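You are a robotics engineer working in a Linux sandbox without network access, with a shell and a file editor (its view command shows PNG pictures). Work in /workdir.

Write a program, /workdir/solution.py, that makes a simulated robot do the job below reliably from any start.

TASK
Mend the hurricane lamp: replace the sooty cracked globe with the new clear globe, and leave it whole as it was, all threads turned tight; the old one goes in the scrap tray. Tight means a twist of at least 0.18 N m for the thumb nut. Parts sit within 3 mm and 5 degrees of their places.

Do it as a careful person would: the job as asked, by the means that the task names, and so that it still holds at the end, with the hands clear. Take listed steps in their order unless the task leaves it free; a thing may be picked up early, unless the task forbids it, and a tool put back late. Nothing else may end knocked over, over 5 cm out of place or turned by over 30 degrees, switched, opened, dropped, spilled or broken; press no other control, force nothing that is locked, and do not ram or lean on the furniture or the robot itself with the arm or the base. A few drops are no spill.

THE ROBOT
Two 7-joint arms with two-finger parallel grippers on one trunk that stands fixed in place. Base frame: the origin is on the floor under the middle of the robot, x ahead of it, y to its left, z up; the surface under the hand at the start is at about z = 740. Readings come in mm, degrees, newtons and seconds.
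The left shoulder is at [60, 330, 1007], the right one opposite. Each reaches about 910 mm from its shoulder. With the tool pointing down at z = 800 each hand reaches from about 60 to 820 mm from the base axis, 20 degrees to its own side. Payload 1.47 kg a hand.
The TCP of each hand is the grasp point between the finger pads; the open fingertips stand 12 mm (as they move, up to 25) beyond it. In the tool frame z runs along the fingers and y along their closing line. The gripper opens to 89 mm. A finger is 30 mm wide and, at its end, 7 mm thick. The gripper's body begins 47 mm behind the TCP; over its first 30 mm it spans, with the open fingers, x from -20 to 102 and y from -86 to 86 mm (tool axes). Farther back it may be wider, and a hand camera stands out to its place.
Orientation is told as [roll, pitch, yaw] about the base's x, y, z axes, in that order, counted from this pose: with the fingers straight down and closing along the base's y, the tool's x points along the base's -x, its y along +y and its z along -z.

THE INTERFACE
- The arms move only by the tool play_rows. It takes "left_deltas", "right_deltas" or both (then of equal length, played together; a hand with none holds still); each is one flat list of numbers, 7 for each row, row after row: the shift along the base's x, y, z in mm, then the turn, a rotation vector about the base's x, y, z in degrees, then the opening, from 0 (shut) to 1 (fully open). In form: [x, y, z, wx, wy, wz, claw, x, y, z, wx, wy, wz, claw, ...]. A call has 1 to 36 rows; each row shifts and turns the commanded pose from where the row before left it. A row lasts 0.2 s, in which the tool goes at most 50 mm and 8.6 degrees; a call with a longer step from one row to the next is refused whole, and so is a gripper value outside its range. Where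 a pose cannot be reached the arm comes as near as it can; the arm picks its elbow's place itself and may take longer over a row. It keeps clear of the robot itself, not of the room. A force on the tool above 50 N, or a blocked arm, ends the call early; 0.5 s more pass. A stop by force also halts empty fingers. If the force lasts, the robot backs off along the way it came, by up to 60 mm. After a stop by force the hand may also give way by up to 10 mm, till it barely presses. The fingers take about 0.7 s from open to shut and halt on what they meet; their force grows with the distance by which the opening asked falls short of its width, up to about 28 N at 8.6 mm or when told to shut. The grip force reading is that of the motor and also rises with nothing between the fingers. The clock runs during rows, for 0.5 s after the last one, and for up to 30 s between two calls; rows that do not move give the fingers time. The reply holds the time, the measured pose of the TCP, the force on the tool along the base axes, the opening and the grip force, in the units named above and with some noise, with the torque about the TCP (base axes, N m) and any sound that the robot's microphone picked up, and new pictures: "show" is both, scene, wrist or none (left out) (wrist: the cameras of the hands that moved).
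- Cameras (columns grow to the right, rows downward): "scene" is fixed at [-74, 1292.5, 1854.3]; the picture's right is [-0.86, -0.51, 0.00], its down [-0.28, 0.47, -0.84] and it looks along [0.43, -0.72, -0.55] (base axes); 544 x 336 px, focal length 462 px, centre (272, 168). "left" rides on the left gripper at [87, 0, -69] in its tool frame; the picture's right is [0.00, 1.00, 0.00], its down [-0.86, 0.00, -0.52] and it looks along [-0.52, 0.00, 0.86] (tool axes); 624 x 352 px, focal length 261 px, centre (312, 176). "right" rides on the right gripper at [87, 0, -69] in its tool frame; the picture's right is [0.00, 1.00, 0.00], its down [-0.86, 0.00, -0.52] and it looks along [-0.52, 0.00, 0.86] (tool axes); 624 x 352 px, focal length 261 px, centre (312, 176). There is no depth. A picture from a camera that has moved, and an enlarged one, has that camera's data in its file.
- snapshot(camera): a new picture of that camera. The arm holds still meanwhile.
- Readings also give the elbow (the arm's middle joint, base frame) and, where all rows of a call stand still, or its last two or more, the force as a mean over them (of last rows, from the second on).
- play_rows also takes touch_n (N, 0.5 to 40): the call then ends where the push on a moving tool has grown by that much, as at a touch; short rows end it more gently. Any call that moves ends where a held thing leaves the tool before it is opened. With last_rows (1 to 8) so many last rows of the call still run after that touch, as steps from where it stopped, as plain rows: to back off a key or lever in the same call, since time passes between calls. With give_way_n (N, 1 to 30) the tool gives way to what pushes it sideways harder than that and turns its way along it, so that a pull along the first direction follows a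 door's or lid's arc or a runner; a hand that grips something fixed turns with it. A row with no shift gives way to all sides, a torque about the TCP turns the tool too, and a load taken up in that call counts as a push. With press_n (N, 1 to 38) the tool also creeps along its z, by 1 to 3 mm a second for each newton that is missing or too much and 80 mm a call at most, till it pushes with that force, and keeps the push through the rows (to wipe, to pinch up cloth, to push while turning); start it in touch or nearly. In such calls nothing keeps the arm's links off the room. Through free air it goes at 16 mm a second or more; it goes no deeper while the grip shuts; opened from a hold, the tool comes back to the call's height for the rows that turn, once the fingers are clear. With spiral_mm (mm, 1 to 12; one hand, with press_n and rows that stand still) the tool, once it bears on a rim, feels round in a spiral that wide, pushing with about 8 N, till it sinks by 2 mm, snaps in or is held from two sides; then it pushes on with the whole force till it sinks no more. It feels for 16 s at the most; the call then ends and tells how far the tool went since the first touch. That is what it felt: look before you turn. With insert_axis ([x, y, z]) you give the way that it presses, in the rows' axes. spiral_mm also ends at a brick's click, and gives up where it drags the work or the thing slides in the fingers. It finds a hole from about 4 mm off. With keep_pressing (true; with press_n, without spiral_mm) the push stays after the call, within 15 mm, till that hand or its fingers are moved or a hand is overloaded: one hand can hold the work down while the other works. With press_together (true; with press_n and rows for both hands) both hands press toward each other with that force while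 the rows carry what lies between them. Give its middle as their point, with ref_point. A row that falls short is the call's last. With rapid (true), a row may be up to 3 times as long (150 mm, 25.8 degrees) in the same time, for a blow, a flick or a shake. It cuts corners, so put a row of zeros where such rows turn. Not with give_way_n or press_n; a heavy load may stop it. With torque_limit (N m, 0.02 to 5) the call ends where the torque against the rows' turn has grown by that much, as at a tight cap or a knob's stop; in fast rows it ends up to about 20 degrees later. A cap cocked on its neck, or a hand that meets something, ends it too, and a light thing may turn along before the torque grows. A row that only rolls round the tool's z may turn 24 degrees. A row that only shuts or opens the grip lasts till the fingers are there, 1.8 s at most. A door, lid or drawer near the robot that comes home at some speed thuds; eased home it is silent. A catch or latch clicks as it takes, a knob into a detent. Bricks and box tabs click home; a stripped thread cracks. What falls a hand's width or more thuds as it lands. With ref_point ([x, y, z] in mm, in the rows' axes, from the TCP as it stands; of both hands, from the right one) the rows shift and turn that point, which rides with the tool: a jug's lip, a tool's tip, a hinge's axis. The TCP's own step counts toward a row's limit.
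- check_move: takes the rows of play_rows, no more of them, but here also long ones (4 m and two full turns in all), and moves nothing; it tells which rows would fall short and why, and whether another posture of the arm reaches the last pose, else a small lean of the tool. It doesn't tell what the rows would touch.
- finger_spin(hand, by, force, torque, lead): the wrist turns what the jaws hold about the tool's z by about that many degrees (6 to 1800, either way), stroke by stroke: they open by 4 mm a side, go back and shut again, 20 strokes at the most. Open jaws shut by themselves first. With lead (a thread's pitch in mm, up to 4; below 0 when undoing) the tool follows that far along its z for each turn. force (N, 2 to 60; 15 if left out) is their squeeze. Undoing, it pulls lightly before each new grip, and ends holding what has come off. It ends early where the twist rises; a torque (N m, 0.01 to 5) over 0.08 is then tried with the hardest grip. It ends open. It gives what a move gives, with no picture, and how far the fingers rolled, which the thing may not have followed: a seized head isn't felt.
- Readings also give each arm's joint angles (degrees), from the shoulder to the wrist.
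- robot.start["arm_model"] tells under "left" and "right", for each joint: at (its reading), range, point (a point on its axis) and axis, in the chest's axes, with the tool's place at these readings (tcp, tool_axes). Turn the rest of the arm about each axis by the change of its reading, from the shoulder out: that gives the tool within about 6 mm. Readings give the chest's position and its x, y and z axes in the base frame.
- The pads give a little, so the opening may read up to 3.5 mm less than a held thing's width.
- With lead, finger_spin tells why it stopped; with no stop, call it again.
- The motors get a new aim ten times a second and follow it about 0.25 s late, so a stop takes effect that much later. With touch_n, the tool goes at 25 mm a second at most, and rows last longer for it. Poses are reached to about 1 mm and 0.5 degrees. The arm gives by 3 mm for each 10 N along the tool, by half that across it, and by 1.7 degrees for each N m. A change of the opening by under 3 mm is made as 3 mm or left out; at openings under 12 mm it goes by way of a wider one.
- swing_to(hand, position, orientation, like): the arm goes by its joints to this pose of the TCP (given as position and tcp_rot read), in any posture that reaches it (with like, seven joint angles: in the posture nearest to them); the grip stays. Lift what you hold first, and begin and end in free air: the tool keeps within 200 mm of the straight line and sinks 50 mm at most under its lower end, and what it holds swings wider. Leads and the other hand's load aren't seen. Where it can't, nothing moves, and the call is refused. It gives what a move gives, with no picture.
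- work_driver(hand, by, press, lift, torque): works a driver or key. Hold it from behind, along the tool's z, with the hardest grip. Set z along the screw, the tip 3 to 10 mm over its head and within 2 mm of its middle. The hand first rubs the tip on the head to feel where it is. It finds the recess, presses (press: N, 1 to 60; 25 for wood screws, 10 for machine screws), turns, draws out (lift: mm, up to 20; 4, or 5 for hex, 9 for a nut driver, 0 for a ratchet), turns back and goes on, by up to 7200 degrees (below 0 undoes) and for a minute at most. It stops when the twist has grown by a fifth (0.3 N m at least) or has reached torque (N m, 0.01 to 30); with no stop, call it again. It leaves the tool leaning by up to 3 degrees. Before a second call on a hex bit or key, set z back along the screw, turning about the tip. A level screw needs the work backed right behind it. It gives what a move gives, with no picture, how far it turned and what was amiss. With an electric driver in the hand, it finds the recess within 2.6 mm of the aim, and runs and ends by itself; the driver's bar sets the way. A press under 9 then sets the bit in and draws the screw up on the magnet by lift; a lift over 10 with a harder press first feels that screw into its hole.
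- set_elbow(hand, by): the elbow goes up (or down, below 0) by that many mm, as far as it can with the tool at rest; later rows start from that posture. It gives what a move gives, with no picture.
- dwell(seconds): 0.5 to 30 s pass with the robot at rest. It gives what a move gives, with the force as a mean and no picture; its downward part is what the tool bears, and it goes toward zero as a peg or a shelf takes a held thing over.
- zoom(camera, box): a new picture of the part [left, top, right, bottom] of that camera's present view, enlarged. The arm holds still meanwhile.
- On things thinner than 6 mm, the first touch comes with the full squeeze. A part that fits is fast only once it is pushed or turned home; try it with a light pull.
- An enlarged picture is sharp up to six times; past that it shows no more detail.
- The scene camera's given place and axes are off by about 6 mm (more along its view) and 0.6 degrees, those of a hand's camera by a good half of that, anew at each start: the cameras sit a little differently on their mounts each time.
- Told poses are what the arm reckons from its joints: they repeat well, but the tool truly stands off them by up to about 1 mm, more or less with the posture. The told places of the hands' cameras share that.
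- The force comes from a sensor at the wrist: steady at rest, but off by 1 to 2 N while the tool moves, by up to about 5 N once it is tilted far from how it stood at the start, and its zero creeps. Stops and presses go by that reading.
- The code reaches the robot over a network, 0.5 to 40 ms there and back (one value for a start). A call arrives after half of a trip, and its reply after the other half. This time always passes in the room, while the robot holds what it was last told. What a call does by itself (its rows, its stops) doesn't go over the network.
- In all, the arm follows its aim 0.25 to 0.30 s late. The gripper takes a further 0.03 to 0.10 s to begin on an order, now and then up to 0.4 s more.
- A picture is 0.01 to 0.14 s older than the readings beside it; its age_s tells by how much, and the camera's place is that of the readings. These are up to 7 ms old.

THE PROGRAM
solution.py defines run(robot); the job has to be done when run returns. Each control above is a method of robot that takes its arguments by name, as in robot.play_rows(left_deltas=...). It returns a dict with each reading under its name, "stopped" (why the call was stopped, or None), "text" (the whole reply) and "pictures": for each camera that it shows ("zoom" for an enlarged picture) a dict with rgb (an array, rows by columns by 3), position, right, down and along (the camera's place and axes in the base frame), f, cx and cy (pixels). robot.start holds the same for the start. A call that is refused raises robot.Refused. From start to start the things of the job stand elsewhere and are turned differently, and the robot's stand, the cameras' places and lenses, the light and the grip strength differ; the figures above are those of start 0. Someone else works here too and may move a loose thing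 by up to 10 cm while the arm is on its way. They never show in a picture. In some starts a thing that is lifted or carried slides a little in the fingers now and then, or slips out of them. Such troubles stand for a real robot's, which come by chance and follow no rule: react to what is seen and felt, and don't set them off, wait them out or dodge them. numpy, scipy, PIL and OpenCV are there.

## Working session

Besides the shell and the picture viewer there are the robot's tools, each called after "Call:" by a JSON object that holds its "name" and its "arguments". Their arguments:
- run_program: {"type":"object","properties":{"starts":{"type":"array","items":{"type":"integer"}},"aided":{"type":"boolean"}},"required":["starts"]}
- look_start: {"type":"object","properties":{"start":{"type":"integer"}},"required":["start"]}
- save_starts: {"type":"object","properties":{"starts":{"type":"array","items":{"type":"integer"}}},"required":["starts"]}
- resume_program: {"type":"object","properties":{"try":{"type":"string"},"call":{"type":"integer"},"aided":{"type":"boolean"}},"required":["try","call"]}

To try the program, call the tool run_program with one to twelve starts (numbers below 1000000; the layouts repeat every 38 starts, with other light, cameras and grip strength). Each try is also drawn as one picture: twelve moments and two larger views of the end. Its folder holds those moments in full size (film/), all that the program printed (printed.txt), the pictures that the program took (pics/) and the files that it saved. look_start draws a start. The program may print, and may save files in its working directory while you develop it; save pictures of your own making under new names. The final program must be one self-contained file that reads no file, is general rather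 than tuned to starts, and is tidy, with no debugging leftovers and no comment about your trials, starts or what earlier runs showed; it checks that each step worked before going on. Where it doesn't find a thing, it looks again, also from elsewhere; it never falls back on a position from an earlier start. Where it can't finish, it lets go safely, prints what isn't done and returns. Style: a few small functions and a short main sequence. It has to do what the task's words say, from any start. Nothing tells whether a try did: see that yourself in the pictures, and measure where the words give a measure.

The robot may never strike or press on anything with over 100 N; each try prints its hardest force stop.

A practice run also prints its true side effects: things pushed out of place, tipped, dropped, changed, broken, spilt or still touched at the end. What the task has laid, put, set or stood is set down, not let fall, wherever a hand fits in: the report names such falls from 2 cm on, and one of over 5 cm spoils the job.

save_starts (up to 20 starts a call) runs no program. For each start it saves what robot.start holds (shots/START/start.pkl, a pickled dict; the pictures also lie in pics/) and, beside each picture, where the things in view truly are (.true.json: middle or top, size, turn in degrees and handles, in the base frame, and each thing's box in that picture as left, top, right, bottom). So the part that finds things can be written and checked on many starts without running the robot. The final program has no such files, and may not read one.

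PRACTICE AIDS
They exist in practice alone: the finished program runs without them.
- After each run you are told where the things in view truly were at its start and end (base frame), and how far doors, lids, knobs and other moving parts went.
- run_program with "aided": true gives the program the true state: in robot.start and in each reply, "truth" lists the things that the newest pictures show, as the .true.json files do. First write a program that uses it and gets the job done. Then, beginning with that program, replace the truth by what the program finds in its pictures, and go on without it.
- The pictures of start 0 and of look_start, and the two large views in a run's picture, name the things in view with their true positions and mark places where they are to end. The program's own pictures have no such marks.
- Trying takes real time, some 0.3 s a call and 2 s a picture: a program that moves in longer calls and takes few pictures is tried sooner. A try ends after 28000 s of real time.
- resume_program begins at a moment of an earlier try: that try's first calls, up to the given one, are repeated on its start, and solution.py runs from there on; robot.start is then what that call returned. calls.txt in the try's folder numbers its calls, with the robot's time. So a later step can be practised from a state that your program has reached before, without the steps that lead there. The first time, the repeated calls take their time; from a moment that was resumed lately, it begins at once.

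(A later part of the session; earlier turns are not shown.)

```bash
cd /workdir && cp final.py solution.py; cp final.py final_v12.py; for i in 0 1 2 3; do cp p$i.py p${i}_v12.py; done; n=$(grep -n "PRINT start nut" runs/090_start201/log.txt | head -1 | cut -d: -f1); sed -n "$((n-42)),$((n))p" runs/090_start201/log.txt | cut -c1-200; echo; n=$(grep -n "PRINT start nut" runs/090_start2030/log.txt | head -1 | cut -d: -f1); sed -n "$((n-8)),$((n))p" runs/090_start2030/log.txt | cut -c1-220
```

```text
 580.1   > remove_nut thumb nut
 580.1   > lay_nut_flat thumb nut
 580.1    > pinpoint L thumb nut [-52.49, 0.0, 0.0]
 595.4     creep L [499.69, 50.04, 802.0] -> None pos [499.3, 49.4, 803.9] F [0.5, -0.1, -0.3] tw 0.01 gap 43.7 J [-8, 30, 44, 115, -29, 46, 0]
 595.4     PIC 45 call 364 snapshot tank[634,123,831,-109] clear[633,123,851,92] crown[634,123,934,-109] nut[656,188,923,173] nut[500,50,747,-117] sooty[791,-118,799,-128] tray[788,-123,752,-87]
 595.4     find BRASS_BIT [499.69, 50.04, 740.0] 30 -> ([497.69, 52.04, 740.0],0,0.902)
 595.4     find NUT [497.69, 52.04, 740.0] 8 -> ([498.69, 49.04, 740.0],0,0.99)
 595.4     PIC 46 call 365 zoom 
 595.4     find NUT [497.69, 52.04, 740.0] 18 -> ([498.69, 49.04, 740.0],0,0.99)
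 595.4     fit_circle gold [498.69, 49.04, 754.0] 12.6 -> ([499.45, 49.11, 754.0],12.9)
 595.4   > pick L thumb nut [-52.49, 0.0, 0.0] 15
 599.0    creep L [499.45, 49.11, 767.0] -> None pos [498.8, 48.3, 767.3] F [0.5, 0.1, 0.1] tw 0.01 gap 43.7 J [-5, 35, 40, 115, -33, 42, 2]
 600.4    grasp L thumb nut -> None pos [498.8, 48.5, 767.3] F [0.6, 0.0, 0.2] tw 0.01 gap 23.6 J [-5, 35, 40, 115, -33, 42, 2]
 610.0   PIC 47 call 373 snapshot tank[634,123,831,-109] clear[633,123,851,92] crown[634,123,934,-109] nut[656,188,923,173] nut[617,55,952,56] sooty[791,-118,799,-128] tray[788,-123,752,-87]
 610.0   PIC 48 call 374 zoom 
 610.0   stud_tip [615.36, 55.09, 917.0] -> [611.91, 58.38, 922.0]
 610.0   fit_circle light [611.91, 58.38, 922.0] 2 -> ([612.0, 58.22, 922.0],2.03)
 610.0   find NUT_HOLE [615.53, 53.8, 959.2] 5 -> ([615.53, 54.8, 959.2],0,0.983)
 610.0   fit_circle light [615.53, 54.8, 959.2] 3.85 -> ([615.74, 54.42, 959.2],3.87)
 610.0   > tap_home L [612.47, 58.2, 944.0] 5
 614.5    settle L [612.47, 58.2, 953.0] -> None pos [612.0, 58.2, 953.2] F [0.4, 0.0, -0.5] tw 0.01 gap 23.6 J [11, 31, 21, 79, -11, 72, 156]
 618.0    lower L [611.97, 58.51, 944.0] -> 3.5 pos [612.1, 58.0, 947.5] F [0.9, -0.1, 0.1] tw 0.01 gap 23.6 J [11, 31, 20, 80, -11, 71, 156]
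 622.1    settle L [611.97, 58.95, 953.0] -> None pos [611.6, 58.9, 953.9] F [0.6, -0.1, -0.3] tw 0 gap 23.6 J [11, 31, 20, 79, -11, 72, 156]
 625.5    lower L [611.57, 58.5, 944.0] -> 3.6 pos [611.5, 57.9, 947.6] F [-0.6, -2.4, 0.5] tw 0 gap 23.6 J [12, 31, 20, 80, -11, 71, 156]
 631.1    settle L [612.97, 57.45, 953.0] -> None pos [612.6, 57.4, 953.3] F [0.4, 0.1, -0.3] tw 0.01 gap 23.6 J [12, 31, 20, 79, -11, 72, 156]
 633.7    lower L [612.63, 56.95, 944.0] -> 8.7 pos [613.1, 56.9, 952.7] F [0.3, -0.1, 0.1] tw 0.01 gap 23.6 J [12, 31, 20, 78, -11, 72, 156]
 637.5    settle L [611.72, 57.7, 953.0] -> None pos [611.5, 58.0, 953.1] F [0.4, -0.1, -0.5] tw 0.01 gap 23.6 J [12, 31, 20, 79, -11, 72, 156]
 641.0    lower L [611.65, 57.51, 944.0] -> 3.4 pos [611.4, 57.3, 947.4] F [0.7, -0.1, 0.6] tw 0 gap 23.6 J [12, 31, 20, 80, -11, 71, 156]
 642.9    settle L [613.22, 58.7, 953.0] -> None pos [613.4, 58.8, 953.9] F [0.6, 0.2, -0.4] tw 0.01 gap 23.6 J [12, 31, 20, 79, -10, 72, 156]
 645.4    lower L [613.22, 58.7, 944.0] -> 8.6 pos [613.6, 58.5, 952.6] F [0.3, 0.1, 0.5] tw 0 gap 23.6 J [12, 31, 19, 79, -10, 72, 156]
 649.2    settle L [611.47, 59.7, 953.0] -> None pos [612.1, 59.8, 953.0] F [0.4, 0.1, -0.1] tw 0 gap 23.6 J [12, 31, 19, 79, -10, 72, 156]
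 651.7    lower L [611.6, 59.3, 944.0] -> 8.7 pos [612.2, 59.7, 952.7] F [0.2, 0.0, 0.4] tw 0.01 gap 23.6 J [12, 31, 19, 79, -10, 72, 156]
 655.5    settle L [613.46, 56.7, 953.0] -> None pos [613.5, 56.4, 953.5] F [0.2, 0.1, -0.3] tw 0 gap 23.6 J [12, 31, 19, 78, -10, 72, 156]
 658.0    lower L [613.06, 56.9, 944.0] -> 8.6 pos [613.5, 56.3, 952.6] F [0.3, 0.2, 0.5] tw 0.01 gap 23.6 J [13, 31, 19, 78, -10, 72, 156]
 661.8    settle L [610.98, 58.37, 953.0] -> None pos [610.7, 59.4, 953.3] F [0.4, 0.2, 0.0] tw 0 gap 23.6 J [12, 30, 19, 80, -10, 72, 156]
 664.2    lower L [610.53, 58.9, 944.0] -> 8.7 pos [611.0, 58.9, 952.7] F [0.3, 0.1, 0.5] tw 0.01 gap 23.6 J [12, 30, 19, 80, -10, 71, 156]
 667.9    settle L [613.96, 58.04, 953.0] -> None pos [614.1, 58.3, 952.9] F [0.2, 0.1, -0.3] tw 0.01 gap 23.6 J [12, 31, 19, 79, -10, 72, 156]
 670.2    lower L [613.83, 57.94, 944.0] -> 8.6 pos [614.0, 57.5, 952.6] F [0.4, 0.4, 0.5] tw 0.01 gap 23.6 J [13, 31, 19, 79, -10, 72, 156]
 674.0    settle L [612.04, 56.76, 953.0] -> None pos [612.1, 56.6, 952.9] F [0.4, 0.0, -0.4] tw 0 gap 23.6 J [13, 31, 19, 79, -10, 72, 156]
 676.4    lower L [611.6, 56.26, 944.0] -> 8.6 pos [611.7, 55.5, 952.6] F [0.4, 0.2, 0.5] tw 0 gap 23.6 J [13, 31, 19, 79, -10, 72, 156]
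 678.7    settle L [612.89, 59.64, 953.0] -> None pos [612.8, 59.6, 953.4] F [-0.1, 0.0, -0.4] tw 0 gap 23.6 J [12, 30, 18, 80, -10, 71, 156]
 681.2    lower L [612.78, 59.38, 944.0] -> 8.6 pos [612.9, 59.2, 952.6] F [0.2, 0.3, 0.5] tw 0 gap 23.6 J [13, 30, 18, 80, -10, 71, 156]
 681.2  PRINT start nut: the thumb nut does not go down over the stud

 581.4     find NUT [455.15, 53.08, 740.0] 18 -> ([458.15, 51.08, 740.0],0,0.99)
 581.4     fit_circle gold [458.15, 51.08, 754.0] 12.6 -> ([458.82, 51.4, 754.0],12.9)
 581.4   > pick L thumb nut [-34.95, 0.0, 0.0] 15
 585.1    creep L [458.82, 51.4, 767.0] -> None pos [458.6, 51.3, 767.3] F [-0.3, -0.6, -0.2] tw 0 gap 43.9 J [6, 25, 29, 124, -21, 35, 16]
 586.3    grasp L thumb nut -> None pos [458.6, 51.4, 767.4] F [-0.3, -0.6, -0.2] tw -0.01 gap 23.8 J [6, 25, 29, 124, -22, 35, 16]
 596.7   PIC 46 call 356 snapshot tank[553,185,831,-64] clear[552,185,851,-155] crown[553,185,934,-64] nut[514,247,952,118]T2 nut[583,124,923,-133] sooty[724,-49,799,-65] tray[727,-50,752,-67]
 596.7   PIC 47 call 357 zoom 
 596.7   ! stud_tip [514.51, 245.61, 917.0] a stud is not in sight
 596.7  PRINT start nut: a stud is not in sight
```

```bash
cd /workdir && md5sum solution.py final.py; grep -n '.\{131,\}' solution.py
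```

```text
3e6a9fb2a9058d41739d9f24f94583a6  solution.py
3e6a9fb2a9058d41739d9f24f94583a6  final.py
```

Call:
{"name": "run_program", "arguments": {"starts": [2048,2049,2050,2051,2052,2053,2054,2055,2056,2057,2058,2059]}}

```text
start 2048: the program ran to its end; ended at 1015 s after 628 calls; force stops 0; side effects: none; picture: runs/091_start2048/film.png
truly, at the start (base frame, mm): lamp tank middle [417.0, 201.0, 831.0], turned -44.0 degrees; clear globe middle [383.0, 39.0, 795.0], turned -93.0 degrees; lamp crown middle [417.0, 201.0, 934.0], turned -44.0 degrees; thumb nut middle [368.0, 248.0, 918.0], turned -44.0 degrees; thumb nut middle [466.0, 154.0, 918.0], turned -44.0 degrees; sooty cracked globe middle [417.0, 201.0, 851.0], turned -44.0 degrees; scrap tray top [604.0, -49.0, 744.0], turned -74.0 degrees; scrap tray middle [604.0, -49.0, 752.0], turned -74.0 degrees
truly, at the end (base frame, mm): lamp tank middle [419.0, 201.0, 831.0], turned -43.0 degrees; clear globe middle [419.0, 201.0, 851.0], turned -73.0 degrees; lamp crown middle [419.0, 201.0, 934.0], turned -43.0 degrees; thumb nut middle [369.0, 247.0, 918.0], turned 73.0 degrees; thumb nut middle [470.0, 155.0, 918.0], turned -91.0 degrees; sooty cracked globe middle [606.0, -51.0, 799.0], turned -53.0 degrees; scrap tray top [604.0, -49.0, 744.0], turned -74.0 degrees
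start nut: the thumb nut slipped out of the fingers
start nut: the fingers missed the thumb nut
The lamp is mended.

start 2049: the program ran to its end; ended at 934 s after 606 calls; force stops 0; side effects: none; picture: runs/091_start2049/film.png
truly, at the start (base frame, mm): lamp tank middle [543.0, 188.0, 831.0], turned -53.0 degrees; clear globe middle [416.0, -38.0, 795.0], turned -11.0 degrees; lamp crown middle [543.0, 188.0, 934.0], turned -53.0 degrees; thumb nut middle [501.0, 242.0, 918.0], turned -53.0 degrees; thumb nut middle [584.0, 134.0, 918.0], turned -53.0 degrees; sooty cracked globe middle [543.0, 188.0, 851.0], turned -53.0 degrees; scrap tray top [658.0, -76.0, 744.0], turned -50.0 degrees
truly, at the end (base frame, mm): lamp tank middle [546.0, 188.0, 831.0], turned -50.0 degrees; clear globe middle [547.0, 188.0, 851.0], turned 20.0 degrees; lamp crown middle [546.0, 188.0, 934.0], turned -50.0 degrees; thumb nut middle [503.0, 240.0, 918.0], turned 81.0 degrees; thumb nut middle [590.0, 135.0, 918.0], turned 70.0 degrees; sooty cracked globe middle [659.0, -76.0, 799.0], turned -70.0 degrees; scrap tray top [658.0, -76.0, 744.0], turned -50.0 degrees
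remove crown: the crown slipped out of the fingers
The lamp is mended.

start 2050: the program ran to its end; ended at 902 s after 575 calls; force stops 0; side effects: none; picture: runs/091_start2050/film.png
truly, at the start (base frame, mm): lamp tank middle [611.0, 227.0, 831.0], turned -135.0 degrees; clear globe middle [545.0, -8.0, 795.0], turned -21.0 degrees; lamp crown middle [611.0, 227.0, 934.0], turned -135.0 degrees; thumb nut middle [659.0, 275.0, 918.0], turned -135.0 degrees; thumb nut middle [563.0, 179.0, 918.0], turned -135.0 degrees; sooty cracked globe middle [611.0, 227.0, 851.0], turned -135.0 degrees; scrap tray top [696.0, -58.0, 744.0], turned -87.0 degrees; scrap tray middle [696.0, -58.0, 752.0], turned -87.0 degrees
truly, at the end (base frame, mm): lamp tank middle [612.0, 227.0, 831.0], turned -137.0 degrees; clear globe middle [612.0, 228.0, 851.0], turned 9.0 degrees; lamp crown middle [612.0, 227.0, 934.0], turned -137.0 degrees; thumb nut middle [662.0, 273.0, 918.0], turned -15.0 degrees; thumb nut middle [562.0, 181.0, 918.0], turned -11.0 degrees; sooty cracked globe middle [697.0, -56.0, 799.0], turned -174.0 degrees; perch ring middle [615.0, 570.0, 746.0], turned -90.0 degrees
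The lamp is mended.

start 2051: the program ran to its end; ended at 968 s after 607 calls; force stops 0; side effects: none; picture: runs/091_start2051/film.png
truly, at the start (base frame, mm): lamp tank middle [673.0, 292.0, 831.0], turned -73.0 degrees; clear globe middle [693.0, 134.0, 795.0], turned -5.0 degrees; lamp crown middle [673.0, 292.0, 934.0], turned -73.0 degrees; thumb nut middle [654.0, 357.0, 918.0], turned -73.0 degrees; thumb nut middle [693.0, 227.0, 918.0], turned -73.0 degrees; sooty cracked globe middle [673.0, 292.0, 851.0], turned -73.0 degrees; scrap tray top [741.0, -6.0, 744.0], turned -88.0 degrees
truly, at the end (base frame, mm): lamp tank middle [673.0, 296.0, 831.0], turned -72.0 degrees; clear globe middle [674.0, 297.0, 851.0], turned 0.0 degrees; lamp crown middle [673.0, 296.0, 934.0], turned -72.0 degrees; thumb nut middle [652.0, 361.0, 918.0], turned 47.0 degrees; thumb nut middle [694.0, 232.0, 918.0], turned 86.0 degrees; sooty cracked globe middle [745.0, -3.0, 799.0], turned -63.0 degrees; scrap tray top [741.0, -6.0, 744.0], turned -88.0 degrees
fit crown: the crown hangs badly in the fingers
The lamp is mended.

start 2052: the program ran to its end; ended at 875 s after 559 calls; force stops 0; side effects: none; picture: runs/091_start2052/film.png
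truly, at the start (base frame, mm): lamp tank middle [490.0, 167.0, 831.0], turned -62.0 degrees; clear globe middle [505.0, 8.0, 795.0], turned -102.0 degrees; lamp crown middle [490.0, 167.0, 934.0], turned -62.0 degrees; thumb nut middle [458.0, 227.0, 918.0], turned -62.0 degrees; thumb nut middle [521.0, 107.0, 918.0], turned -62.0 degrees; sooty cracked globe middle [490.0, 167.0, 851.0], turned -62.0 degrees; scrap tray top [722.0, -61.0, 744.0], turned -85.0 degrees
truly, at the end (base frame, mm): lamp tank middle [494.0, 168.0, 831.0], turned -61.0 degrees; clear globe middle [495.0, 167.0, 851.0], turned -89.0 degrees; lamp crown middle [494.0, 168.0, 934.0], turned -61.0 degrees; thumb nut middle [461.0, 227.0, 918.0], turned 79.0 degrees; thumb nut middle [528.0, 109.0, 918.0], turned 84.0 degrees; sooty cracked globe middle [724.0, -62.0, 799.0], turned -59.0 degrees; scrap tray top [722.0, -61.0, 744.0], turned -85.0 degrees
The lamp is mended.

start 2053: the program ran to its end; ended at 900 s after 571 calls; force stops 0; side effects: none; picture: runs/091_start2053/film.png
truly, at the start (base frame, mm): lamp tank middle [596.0, 248.0, 831.0], turned -40.0 degrees; clear globe middle [415.0, 76.0, 795.0], turned 170.0 degrees; lamp crown middle [596.0, 248.0, 934.0], turned -40.0 degrees; thumb nut middle [544.0, 292.0, 918.0], turned -40.0 degrees; thumb nut middle [647.0, 204.0, 918.0], turned -40.0 degrees; sooty cracked globe middle [596.0, 248.0, 851.0], turned -40.0 degrees; scrap tray top [684.0, -8.0, 744.0], turned 163.0 degrees; scrap tray middle [684.0, -8.0, 752.0], turned 163.0 degrees
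truly, at the end (base frame, mm): lamp tank middle [594.0, 247.0, 831.0], turned -41.0 degrees; clear globe middle [593.0, 246.0, 851.0], turned -167.0 degrees; lamp crown middle [594.0, 247.0, 934.0], turned -41.0 degrees; thumb nut middle [543.0, 292.0, 918.0], turned 96.0 degrees; thumb nut middle [645.0, 202.0, 918.0], turned 74.0 degrees; sooty cracked globe middle [687.0, -10.0, 799.0], turned -57.0 degrees; scrap tray top [684.0, -8.0, 744.0], turned 163.0 degrees; perch ring middle [615.0, 520.0, 746.0], turned -90.0 degrees
The lamp is mended.

start 2054: the program ran to its end; ended at 892 s after 571 calls; force stops 0; side effects: none; picture: runs/091_start2054/film.png
truly, at the start (base frame, mm): lamp tank middle [584.0, 201.0, 831.0], turned -71.0 degrees; clear globe middle [544.0, -197.0, 795.0], turned 33.0 degrees; lamp crown middle [584.0, 201.0, 934.0], turned -71.0 degrees; thumb nut middle [562.0, 265.0, 918.0], turned -71.0 degrees; thumb nut middle [607.0, 136.0, 918.0], turned -71.0 degrees; sooty cracked globe middle [584.0, 201.0, 851.0], turned -71.0 degrees; scrap tray top [522.0, -14.0, 744.0], turned -103.0 degrees; scrap tray middle [522.0, -14.0, 752.0], turned -103.0 degrees
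truly, at the end (base frame, mm): lamp tank middle [582.0, 193.0, 831.0], turned -70.0 degrees; clear globe middle [582.0, 191.0, 851.0], turned 44.0 degrees; lamp crown middle [582.0, 192.0, 934.0], turned -70.0 degrees; thumb nut middle [558.0, 256.0, 918.0], turned 81.0 degrees; thumb nut middle [606.0, 129.0, 918.0], turned 73.0 degrees; sooty cracked globe middle [522.0, -16.0, 799.0], turned -80.0 degrees; scrap tray top [522.0, -14.0, 744.0], turned -103.0 degrees; perch ring middle [565.0, 470.0, 746.0], turned -90.0 degrees
The lamp is mended.

start 2055: the program ran to its end; ended at 900 s after 594 calls; force stops 0; side effects: none; picture: runs/091_start2055/film.png
truly, at the start (base frame, mm): lamp tank middle [513.0, 157.0, 831.0], turned -129.0 degrees; clear globe middle [378.0, -26.0, 795.0], turned 63.0 degrees; lamp crown middle [513.0, 157.0, 934.0], turned -129.0 degrees; thumb nut middle [556.0, 210.0, 918.0], turned -129.0 degrees; thumb nut middle [469.0, 105.0, 918.0], turned -129.0 degrees; sooty cracked globe middle [513.0, 157.0, 851.0], turned -129.0 degrees; scrap tray top [603.0, -135.0, 744.0], turned -148.0 degrees
truly, at the end (base frame, mm): lamp tank middle [512.0, 151.0, 831.0], turned -132.0 degrees; clear globe middle [510.0, 150.0, 851.0], turned 114.0 degrees; lamp crown middle [512.0, 151.0, 934.0], turned -132.0 degrees; thumb nut middle [557.0, 201.0, 918.0], turned 4.0 degrees; thumb nut middle [466.0, 101.0, 918.0], turned 18.0 degrees; sooty cracked globe middle [604.0, -137.0, 799.0], turned 174.0 degrees; scrap tray top [603.0, -135.0, 744.0], turned -148.0 degrees; perch ring middle [565.0, 470.0, 746.0], turned -90.0 degrees; feeder dish middle [555.0, 710.0, 800.0], turned -90.0 degrees
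The lamp is mended.

start 2056: the program ran to its end; ended at 925 s after 578 calls; force stops 0; side effects: none; picture: runs/091_start2056/film.png
truly, at the start (base frame, mm): lamp tank middle [585.0, 116.0, 831.0], turned -110.0 degrees; clear globe middle [536.0, -64.0, 795.0], turned 174.0 degrees; lamp crown middle [585.0, 116.0, 934.0], turned -110.0 degrees; thumb nut middle [609.0, 180.0, 918.0], turned -110.0 degrees; thumb nut middle [562.0, 52.0, 918.0], turned -110.0 degrees; sooty cracked globe middle [585.0, 116.0, 851.0], turned -110.0 degrees; scrap tray top [681.0, -167.0, 744.0], turned -9.0 degrees
truly, at the end (base frame, mm): lamp tank middle [585.0, 114.0, 831.0], turned -105.0 degrees; clear globe middle [584.0, 113.0, 851.0], turned 150.0 degrees; lamp crown middle [585.0, 114.0, 934.0], turned -105.0 degrees; thumb nut middle [603.0, 179.0, 918.0], turned 35.0 degrees; thumb nut middle [566.0, 48.0, 918.0], turned 22.0 degrees; sooty cracked globe middle [680.0, -159.0, 799.0], turned -129.0 degrees
The lamp is mended.

start 2057: the program ran to its end; ended at 999 s after 611 calls; force stops 0; side effects: none; picture: runs/091_start2057/film.png
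truly, at the start (base frame, mm): lamp tank middle [613.0, 201.0, 831.0], turned -35.0 degrees; clear globe middle [600.0, -54.0, 795.0], turned -53.0 degrees; lamp crown middle [613.0, 201.0, 934.0], turned -35.0 degrees; thumb nut middle [557.0, 240.0, 918.0], turned -35.0 degrees; thumb nut middle [669.0, 162.0, 918.0], turned -35.0 degrees; sooty cracked globe middle [613.0, 201.0, 851.0], turned -35.0 degrees; scrap tray top [835.0, -129.0, 744.0], turned -87.0 degrees
truly, at the end (base frame, mm): lamp tank middle [611.0, 205.0, 831.0], turned -27.0 degrees; clear globe middle [612.0, 205.0, 851.0], turned -29.0 degrees; lamp crown middle [611.0, 205.0, 934.0], turned -27.0 degrees; thumb nut middle [551.0, 236.0, 918.0], turned 123.0 degrees; thumb nut middle [672.0, 174.0, 918.0], turned 120.0 degrees; sooty cracked globe middle [836.0, -124.0, 799.0], turned -25.0 degrees; scrap tray top [835.0, -129.0, 744.0], turned -87.0 degrees
fit new globe: the new globe is not where it was
The lamp is mended.

start 2058: the program ran to its end; ended at 1326 s after 769 calls; force stops 0; side effects: none; picture: runs/091_start2058/film.png
truly, at the start (base frame, mm): lamp tank middle [639.0, 107.0, 831.0], turned -137.0 degrees; clear globe middle [400.0, -1.0, 795.0], turned -142.0 degrees; lamp crown middle [639.0, 107.0, 934.0], turned -137.0 degrees; thumb nut middle [689.0, 154.0, 918.0], turned -137.0 degrees; thumb nut middle [590.0, 60.0, 918.0], turned -137.0 degrees; sooty cracked globe middle [639.0, 107.0, 851.0], turned -137.0 degrees; scrap tray top [711.0, -94.0, 744.0], turned -77.0 degrees
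truly, at the end (base frame, mm): lamp tank middle [643.0, 108.0, 831.0], turned -141.0 degrees; clear globe middle [644.0, 108.0, 851.0], turned -103.0 degrees; lamp crown middle [644.0, 108.0, 934.0], turned -141.0 degrees; thumb nut middle [697.0, 150.0, 918.0], turned -97.0 degrees; thumb nut middle [590.0, 65.0, 918.0], turned 18.0 degrees; perch ring middle [615.0, 470.0, 746.0], turned -90.0 degrees
start nut: the thumb nut does not go down over the stud
start nut: the thumb nut slipped out of the fingers
The lamp is mended.

start 2059: the program ran to its end; ended at 921 s after 588 calls; force stops 0; side effects: none; picture: runs/091_start2059/film.png
truly, at the start (base frame, mm): lamp tank middle [398.0, 123.0, 831.0], turned -94.0 degrees; clear globe middle [397.0, -43.0, 795.0], turned 18.0 degrees; lamp crown middle [398.0, 123.0, 934.0], turned -94.0 degrees; thumb nut middle [402.0, 191.0, 918.0], turned -94.0 degrees; thumb nut middle [393.0, 55.0, 918.0], turned -94.0 degrees; sooty cracked globe middle [398.0, 123.0, 851.0], turned -94.0 degrees; scrap tray top [646.0, -149.0, 744.0], turned -89.0 degrees
truly, at the end (base frame, mm): lamp tank middle [398.0, 117.0, 831.0], turned -83.0 degrees; clear globe middle [397.0, 116.0, 851.0], turned 20.0 degrees; lamp crown middle [398.0, 117.0, 934.0], turned -83.0 degrees; thumb nut middle [389.0, 184.0, 918.0], turned 21.0 degrees; thumb nut middle [407.0, 49.0, 918.0], turned 54.0 degrees; sooty cracked globe middle [647.0, -151.0, 799.0], turned -117.0 degrees; scrap tray top [646.0, -149.0, 744.0], turned -89.0 degrees; perch ring middle [565.0, 470.0, 746.0], turned -90.0 degrees; feeder dish middle [555.0, 710.0, 800.0], turned -90.0 degrees
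The lamp is mended.
```

```bash
cd /workdir && md5sum solution.py final.py final_v12.py && wc -l solution.py && ls -d tries/091* 2>/dev/null || ls; cat mg.py
```

```text
3e6a9fb2a9058d41739d9f24f94583a6  solution.py
3e6a9fb2a9058d41739d9f24f94583a6  final.py
3e6a9fb2a9058d41739d9f24f94583a6  final_v12.py
1509 solution.py
a.txt
aided1.py
an.py
col.py
creep.py
d1023.py
d2015.py
dev.py
e1.py
e2.py
e3.py
e4.py
e5.py
e6.py
exp.py
f4.py
f5.py
final.py
final_new.py
final_prev.py
final_v10.py
final_v11.py
final_v12.py
fs.py
g0.pkl
g1.pkl
g2040.py
g83.py
g85.py
g86.py
gg.py
grips.pkl
gst.py
gsv.py
gv.py
head.py
hooks.py
kin.py
lg.sh
lib0.py
m2.py
m3.py
mem.py
mg.py
mk.sh
mock.py
mont.py
motion.py
mounts.pkl
moves.py
mv.py
n0.txt
n1.txt
nsv.py
off.py
og.py
ov.py
p0.py
p0_v10.py
p0_v11.py
p0_v12.py
p0_v3.py
p0_v4.py
p0_v5.py
p0_v6.py
p0_v7.py
p0_v8.py
p0_v9.py
p1.py
p1_v10.py
p1_v11.py
p1_v12.py
p1_v2.py
p1_v3.py
p1_v4.py
p1_v5.py
p1_v6.py
p1_v7.py
p1_v8.py
p1_v9.py
p2.py
p2_old.py
p2_v10.py
p2_v11.py
p2_v12.py
p2_v2.py
p2_v3.py
p2_v4.py
p2_v5.py
p2_v6.py
p2_v7.py
p2_v8.py
p2_v9.py
p3.py
p3_old.py
p3_v10.py
p3_v11.py
p3_v12.py
p3_v2.py
p3_v3.py
p3_v4.py
p3_v5.py
p3_v6.py
p3_v7.py
p3_v8.py
p3_v9.py
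pics
rl.sh
runs
shots
solution.py
start0
sub.py
sv.py
t.py
t10.py
t2.py
t3.py
t4.py
t5.py
t6.py
t7.py
t8.py
t9.py
tab.py
tr.py
tr2.py
tr3.py
tr4.py
tr5.py
tw.py
v
v1023.png
v2030.png
v85.png
v86.png
vend.png
vfs.png
vis0.py
vm.png
wb.py
x.py
import cv2,numpy as np,sys,glob
d='runs/%s/pics/'%sys.argv[1];n=sys.argv[2:]
im=[cv2.putText(cv2.resize(cv2.imread(glob.glob(d+k+'*.png')[0]),(624,352)),k,(5,20),0,0.6,(0,0,255),2) for k in n]
if len(im)%2: im.append(im[0]*0)
cv2.imwrite('vm.png',np.vstack([np.hstack(im[i:i+2]) for i in range(0,len(im),2)]))
```

```bash
cd /workdir && ls runs | tail -14; ls runs/091_start2058 runs/091_start2058/pics | head -150; cat runs/091_start2058/printed.txt
```

```text
090_start2046
090_start205
091_start2048
091_start2049
091_start2050
091_start2051
091_start2052
091_start2053
091_start2054
091_start2055
091_start2056
091_start2057
091_start2058
091_start2059
runs/091_start2058:
calls.txt
film
film.png
pics
printed.txt
solution.py

runs/091_start2058/pics:
000_left.json
000_left.png
000_right.json
000_right.png
000_scene.json
000_scene.png
006_left.json
006_left.png
008_left.json
008_left.png
011_left.json
011_left.png
013_left.json
013_left.png
018_left.json
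018_left.png
020_left.json
020_left.png
023_left.json
023_left.png
025_left.json
025_left.png
028_left.json
028_left.png
030_left.json
030_left.png
033_left.json
033_left.png
036_left.json
036_left.png
037_zoom.json
037_zoom.png
054_left.json
054_left.png
055_zoom.json
055_zoom.png
073_left.json
073_left.png
074_zoom.json
074_zoom.png
101_left.json
101_left.png
102_zoom.json
102_zoom.png
175_left.json
175_left.png
176_zoom.json
176_zoom.png
246_left.json
246_left.png
247_zoom.json
247_zoom.png
267_left.json
267_left.png
277_left.json
277_left.png
284_left.json
284_left.png
287_left.json
287_left.png
288_zoom.json
288_zoom.png
293_left.json
293_left.png
294_zoom.json
294_zoom.png
304_left.json
304_left.png
315_left.json
315_left.png
316_zoom.json
316_zoom.png
320_left.json
320_left.png
329_left.json
329_left.png
330_zoom.json
330_zoom.png
331_left.json
331_left.png
332_zoom.json
332_zoom.png
345_left.json
345_left.png
346_zoom.json
346_zoom.png
351_left.json
351_left.png
352_zoom.json
352_zoom.png
362_left.json
362_left.png
363_zoom.json
363_zoom.png
446_left.json
446_left.png
448_left.json
448_left.png
450_left.json
450_left.png
452_left.json
452_left.png
459_left.json
459_left.png
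460_zoom.json
460_zoom.png
478_left.json
478_left.png
480_left.json
480_left.png
482_left.json
482_left.png
484_left.json
484_left.png
491_left.json
491_left.png
492_zoom.json
492_zoom.png
495_left.json
495_left.png
496_zoom.json
496_zoom.png
532_left.json
532_left.png
535_left.json
535_left.png
539_left.json
539_left.png
540_zoom.json
540_zoom.png
567_left.json
567_left.png
568_zoom.json
568_zoom.png
577_left.json
577_left.png
578_zoom.json
578_zoom.png
605_left.json
605_left.png
606_zoom.json
start nut: the thumb nut does not go down over the stud
start nut: the thumb nut slipped out of the fingers
The lamp is mended.
```

View /workdir/runs/091_start2058/film.png

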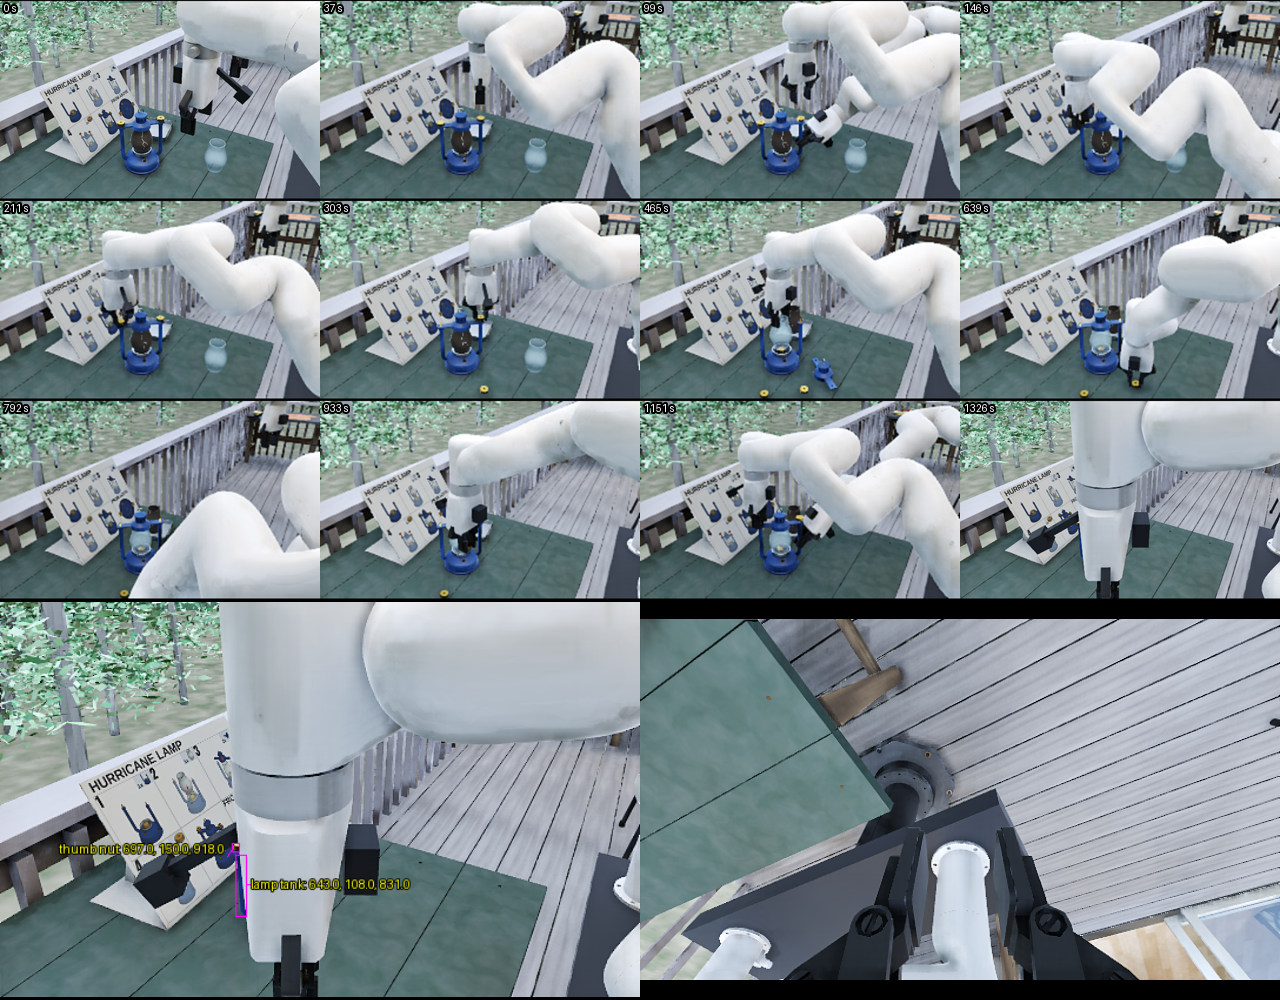

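```bash
cd /workdir && ls runs/091_start2058/pics | grep png | tail -12; ls runs/091_start2058/film; python mg.py 091_start2058 277 284 287 288 293 304
```

```text
615_left.png
616_zoom.png
635_left.png
636_zoom.png
650_left.png
651_zoom.png
729_left.png
730_zoom.png
743_left.png
744_zoom.png
824_left.png
825_zoom.png
00_0s.png
01_37s.png
02_99s.png
03_146s.png
04_211s.png
05_303s.png
06_465s.png
07_639s.png
08_792s.png
09_933s.png
10_1151s.png
11_1326s.png
```

```bash
cd /workdir && python mg.py 091_start2058 495 532 650 729 743 824
```

```text
(no output)
```

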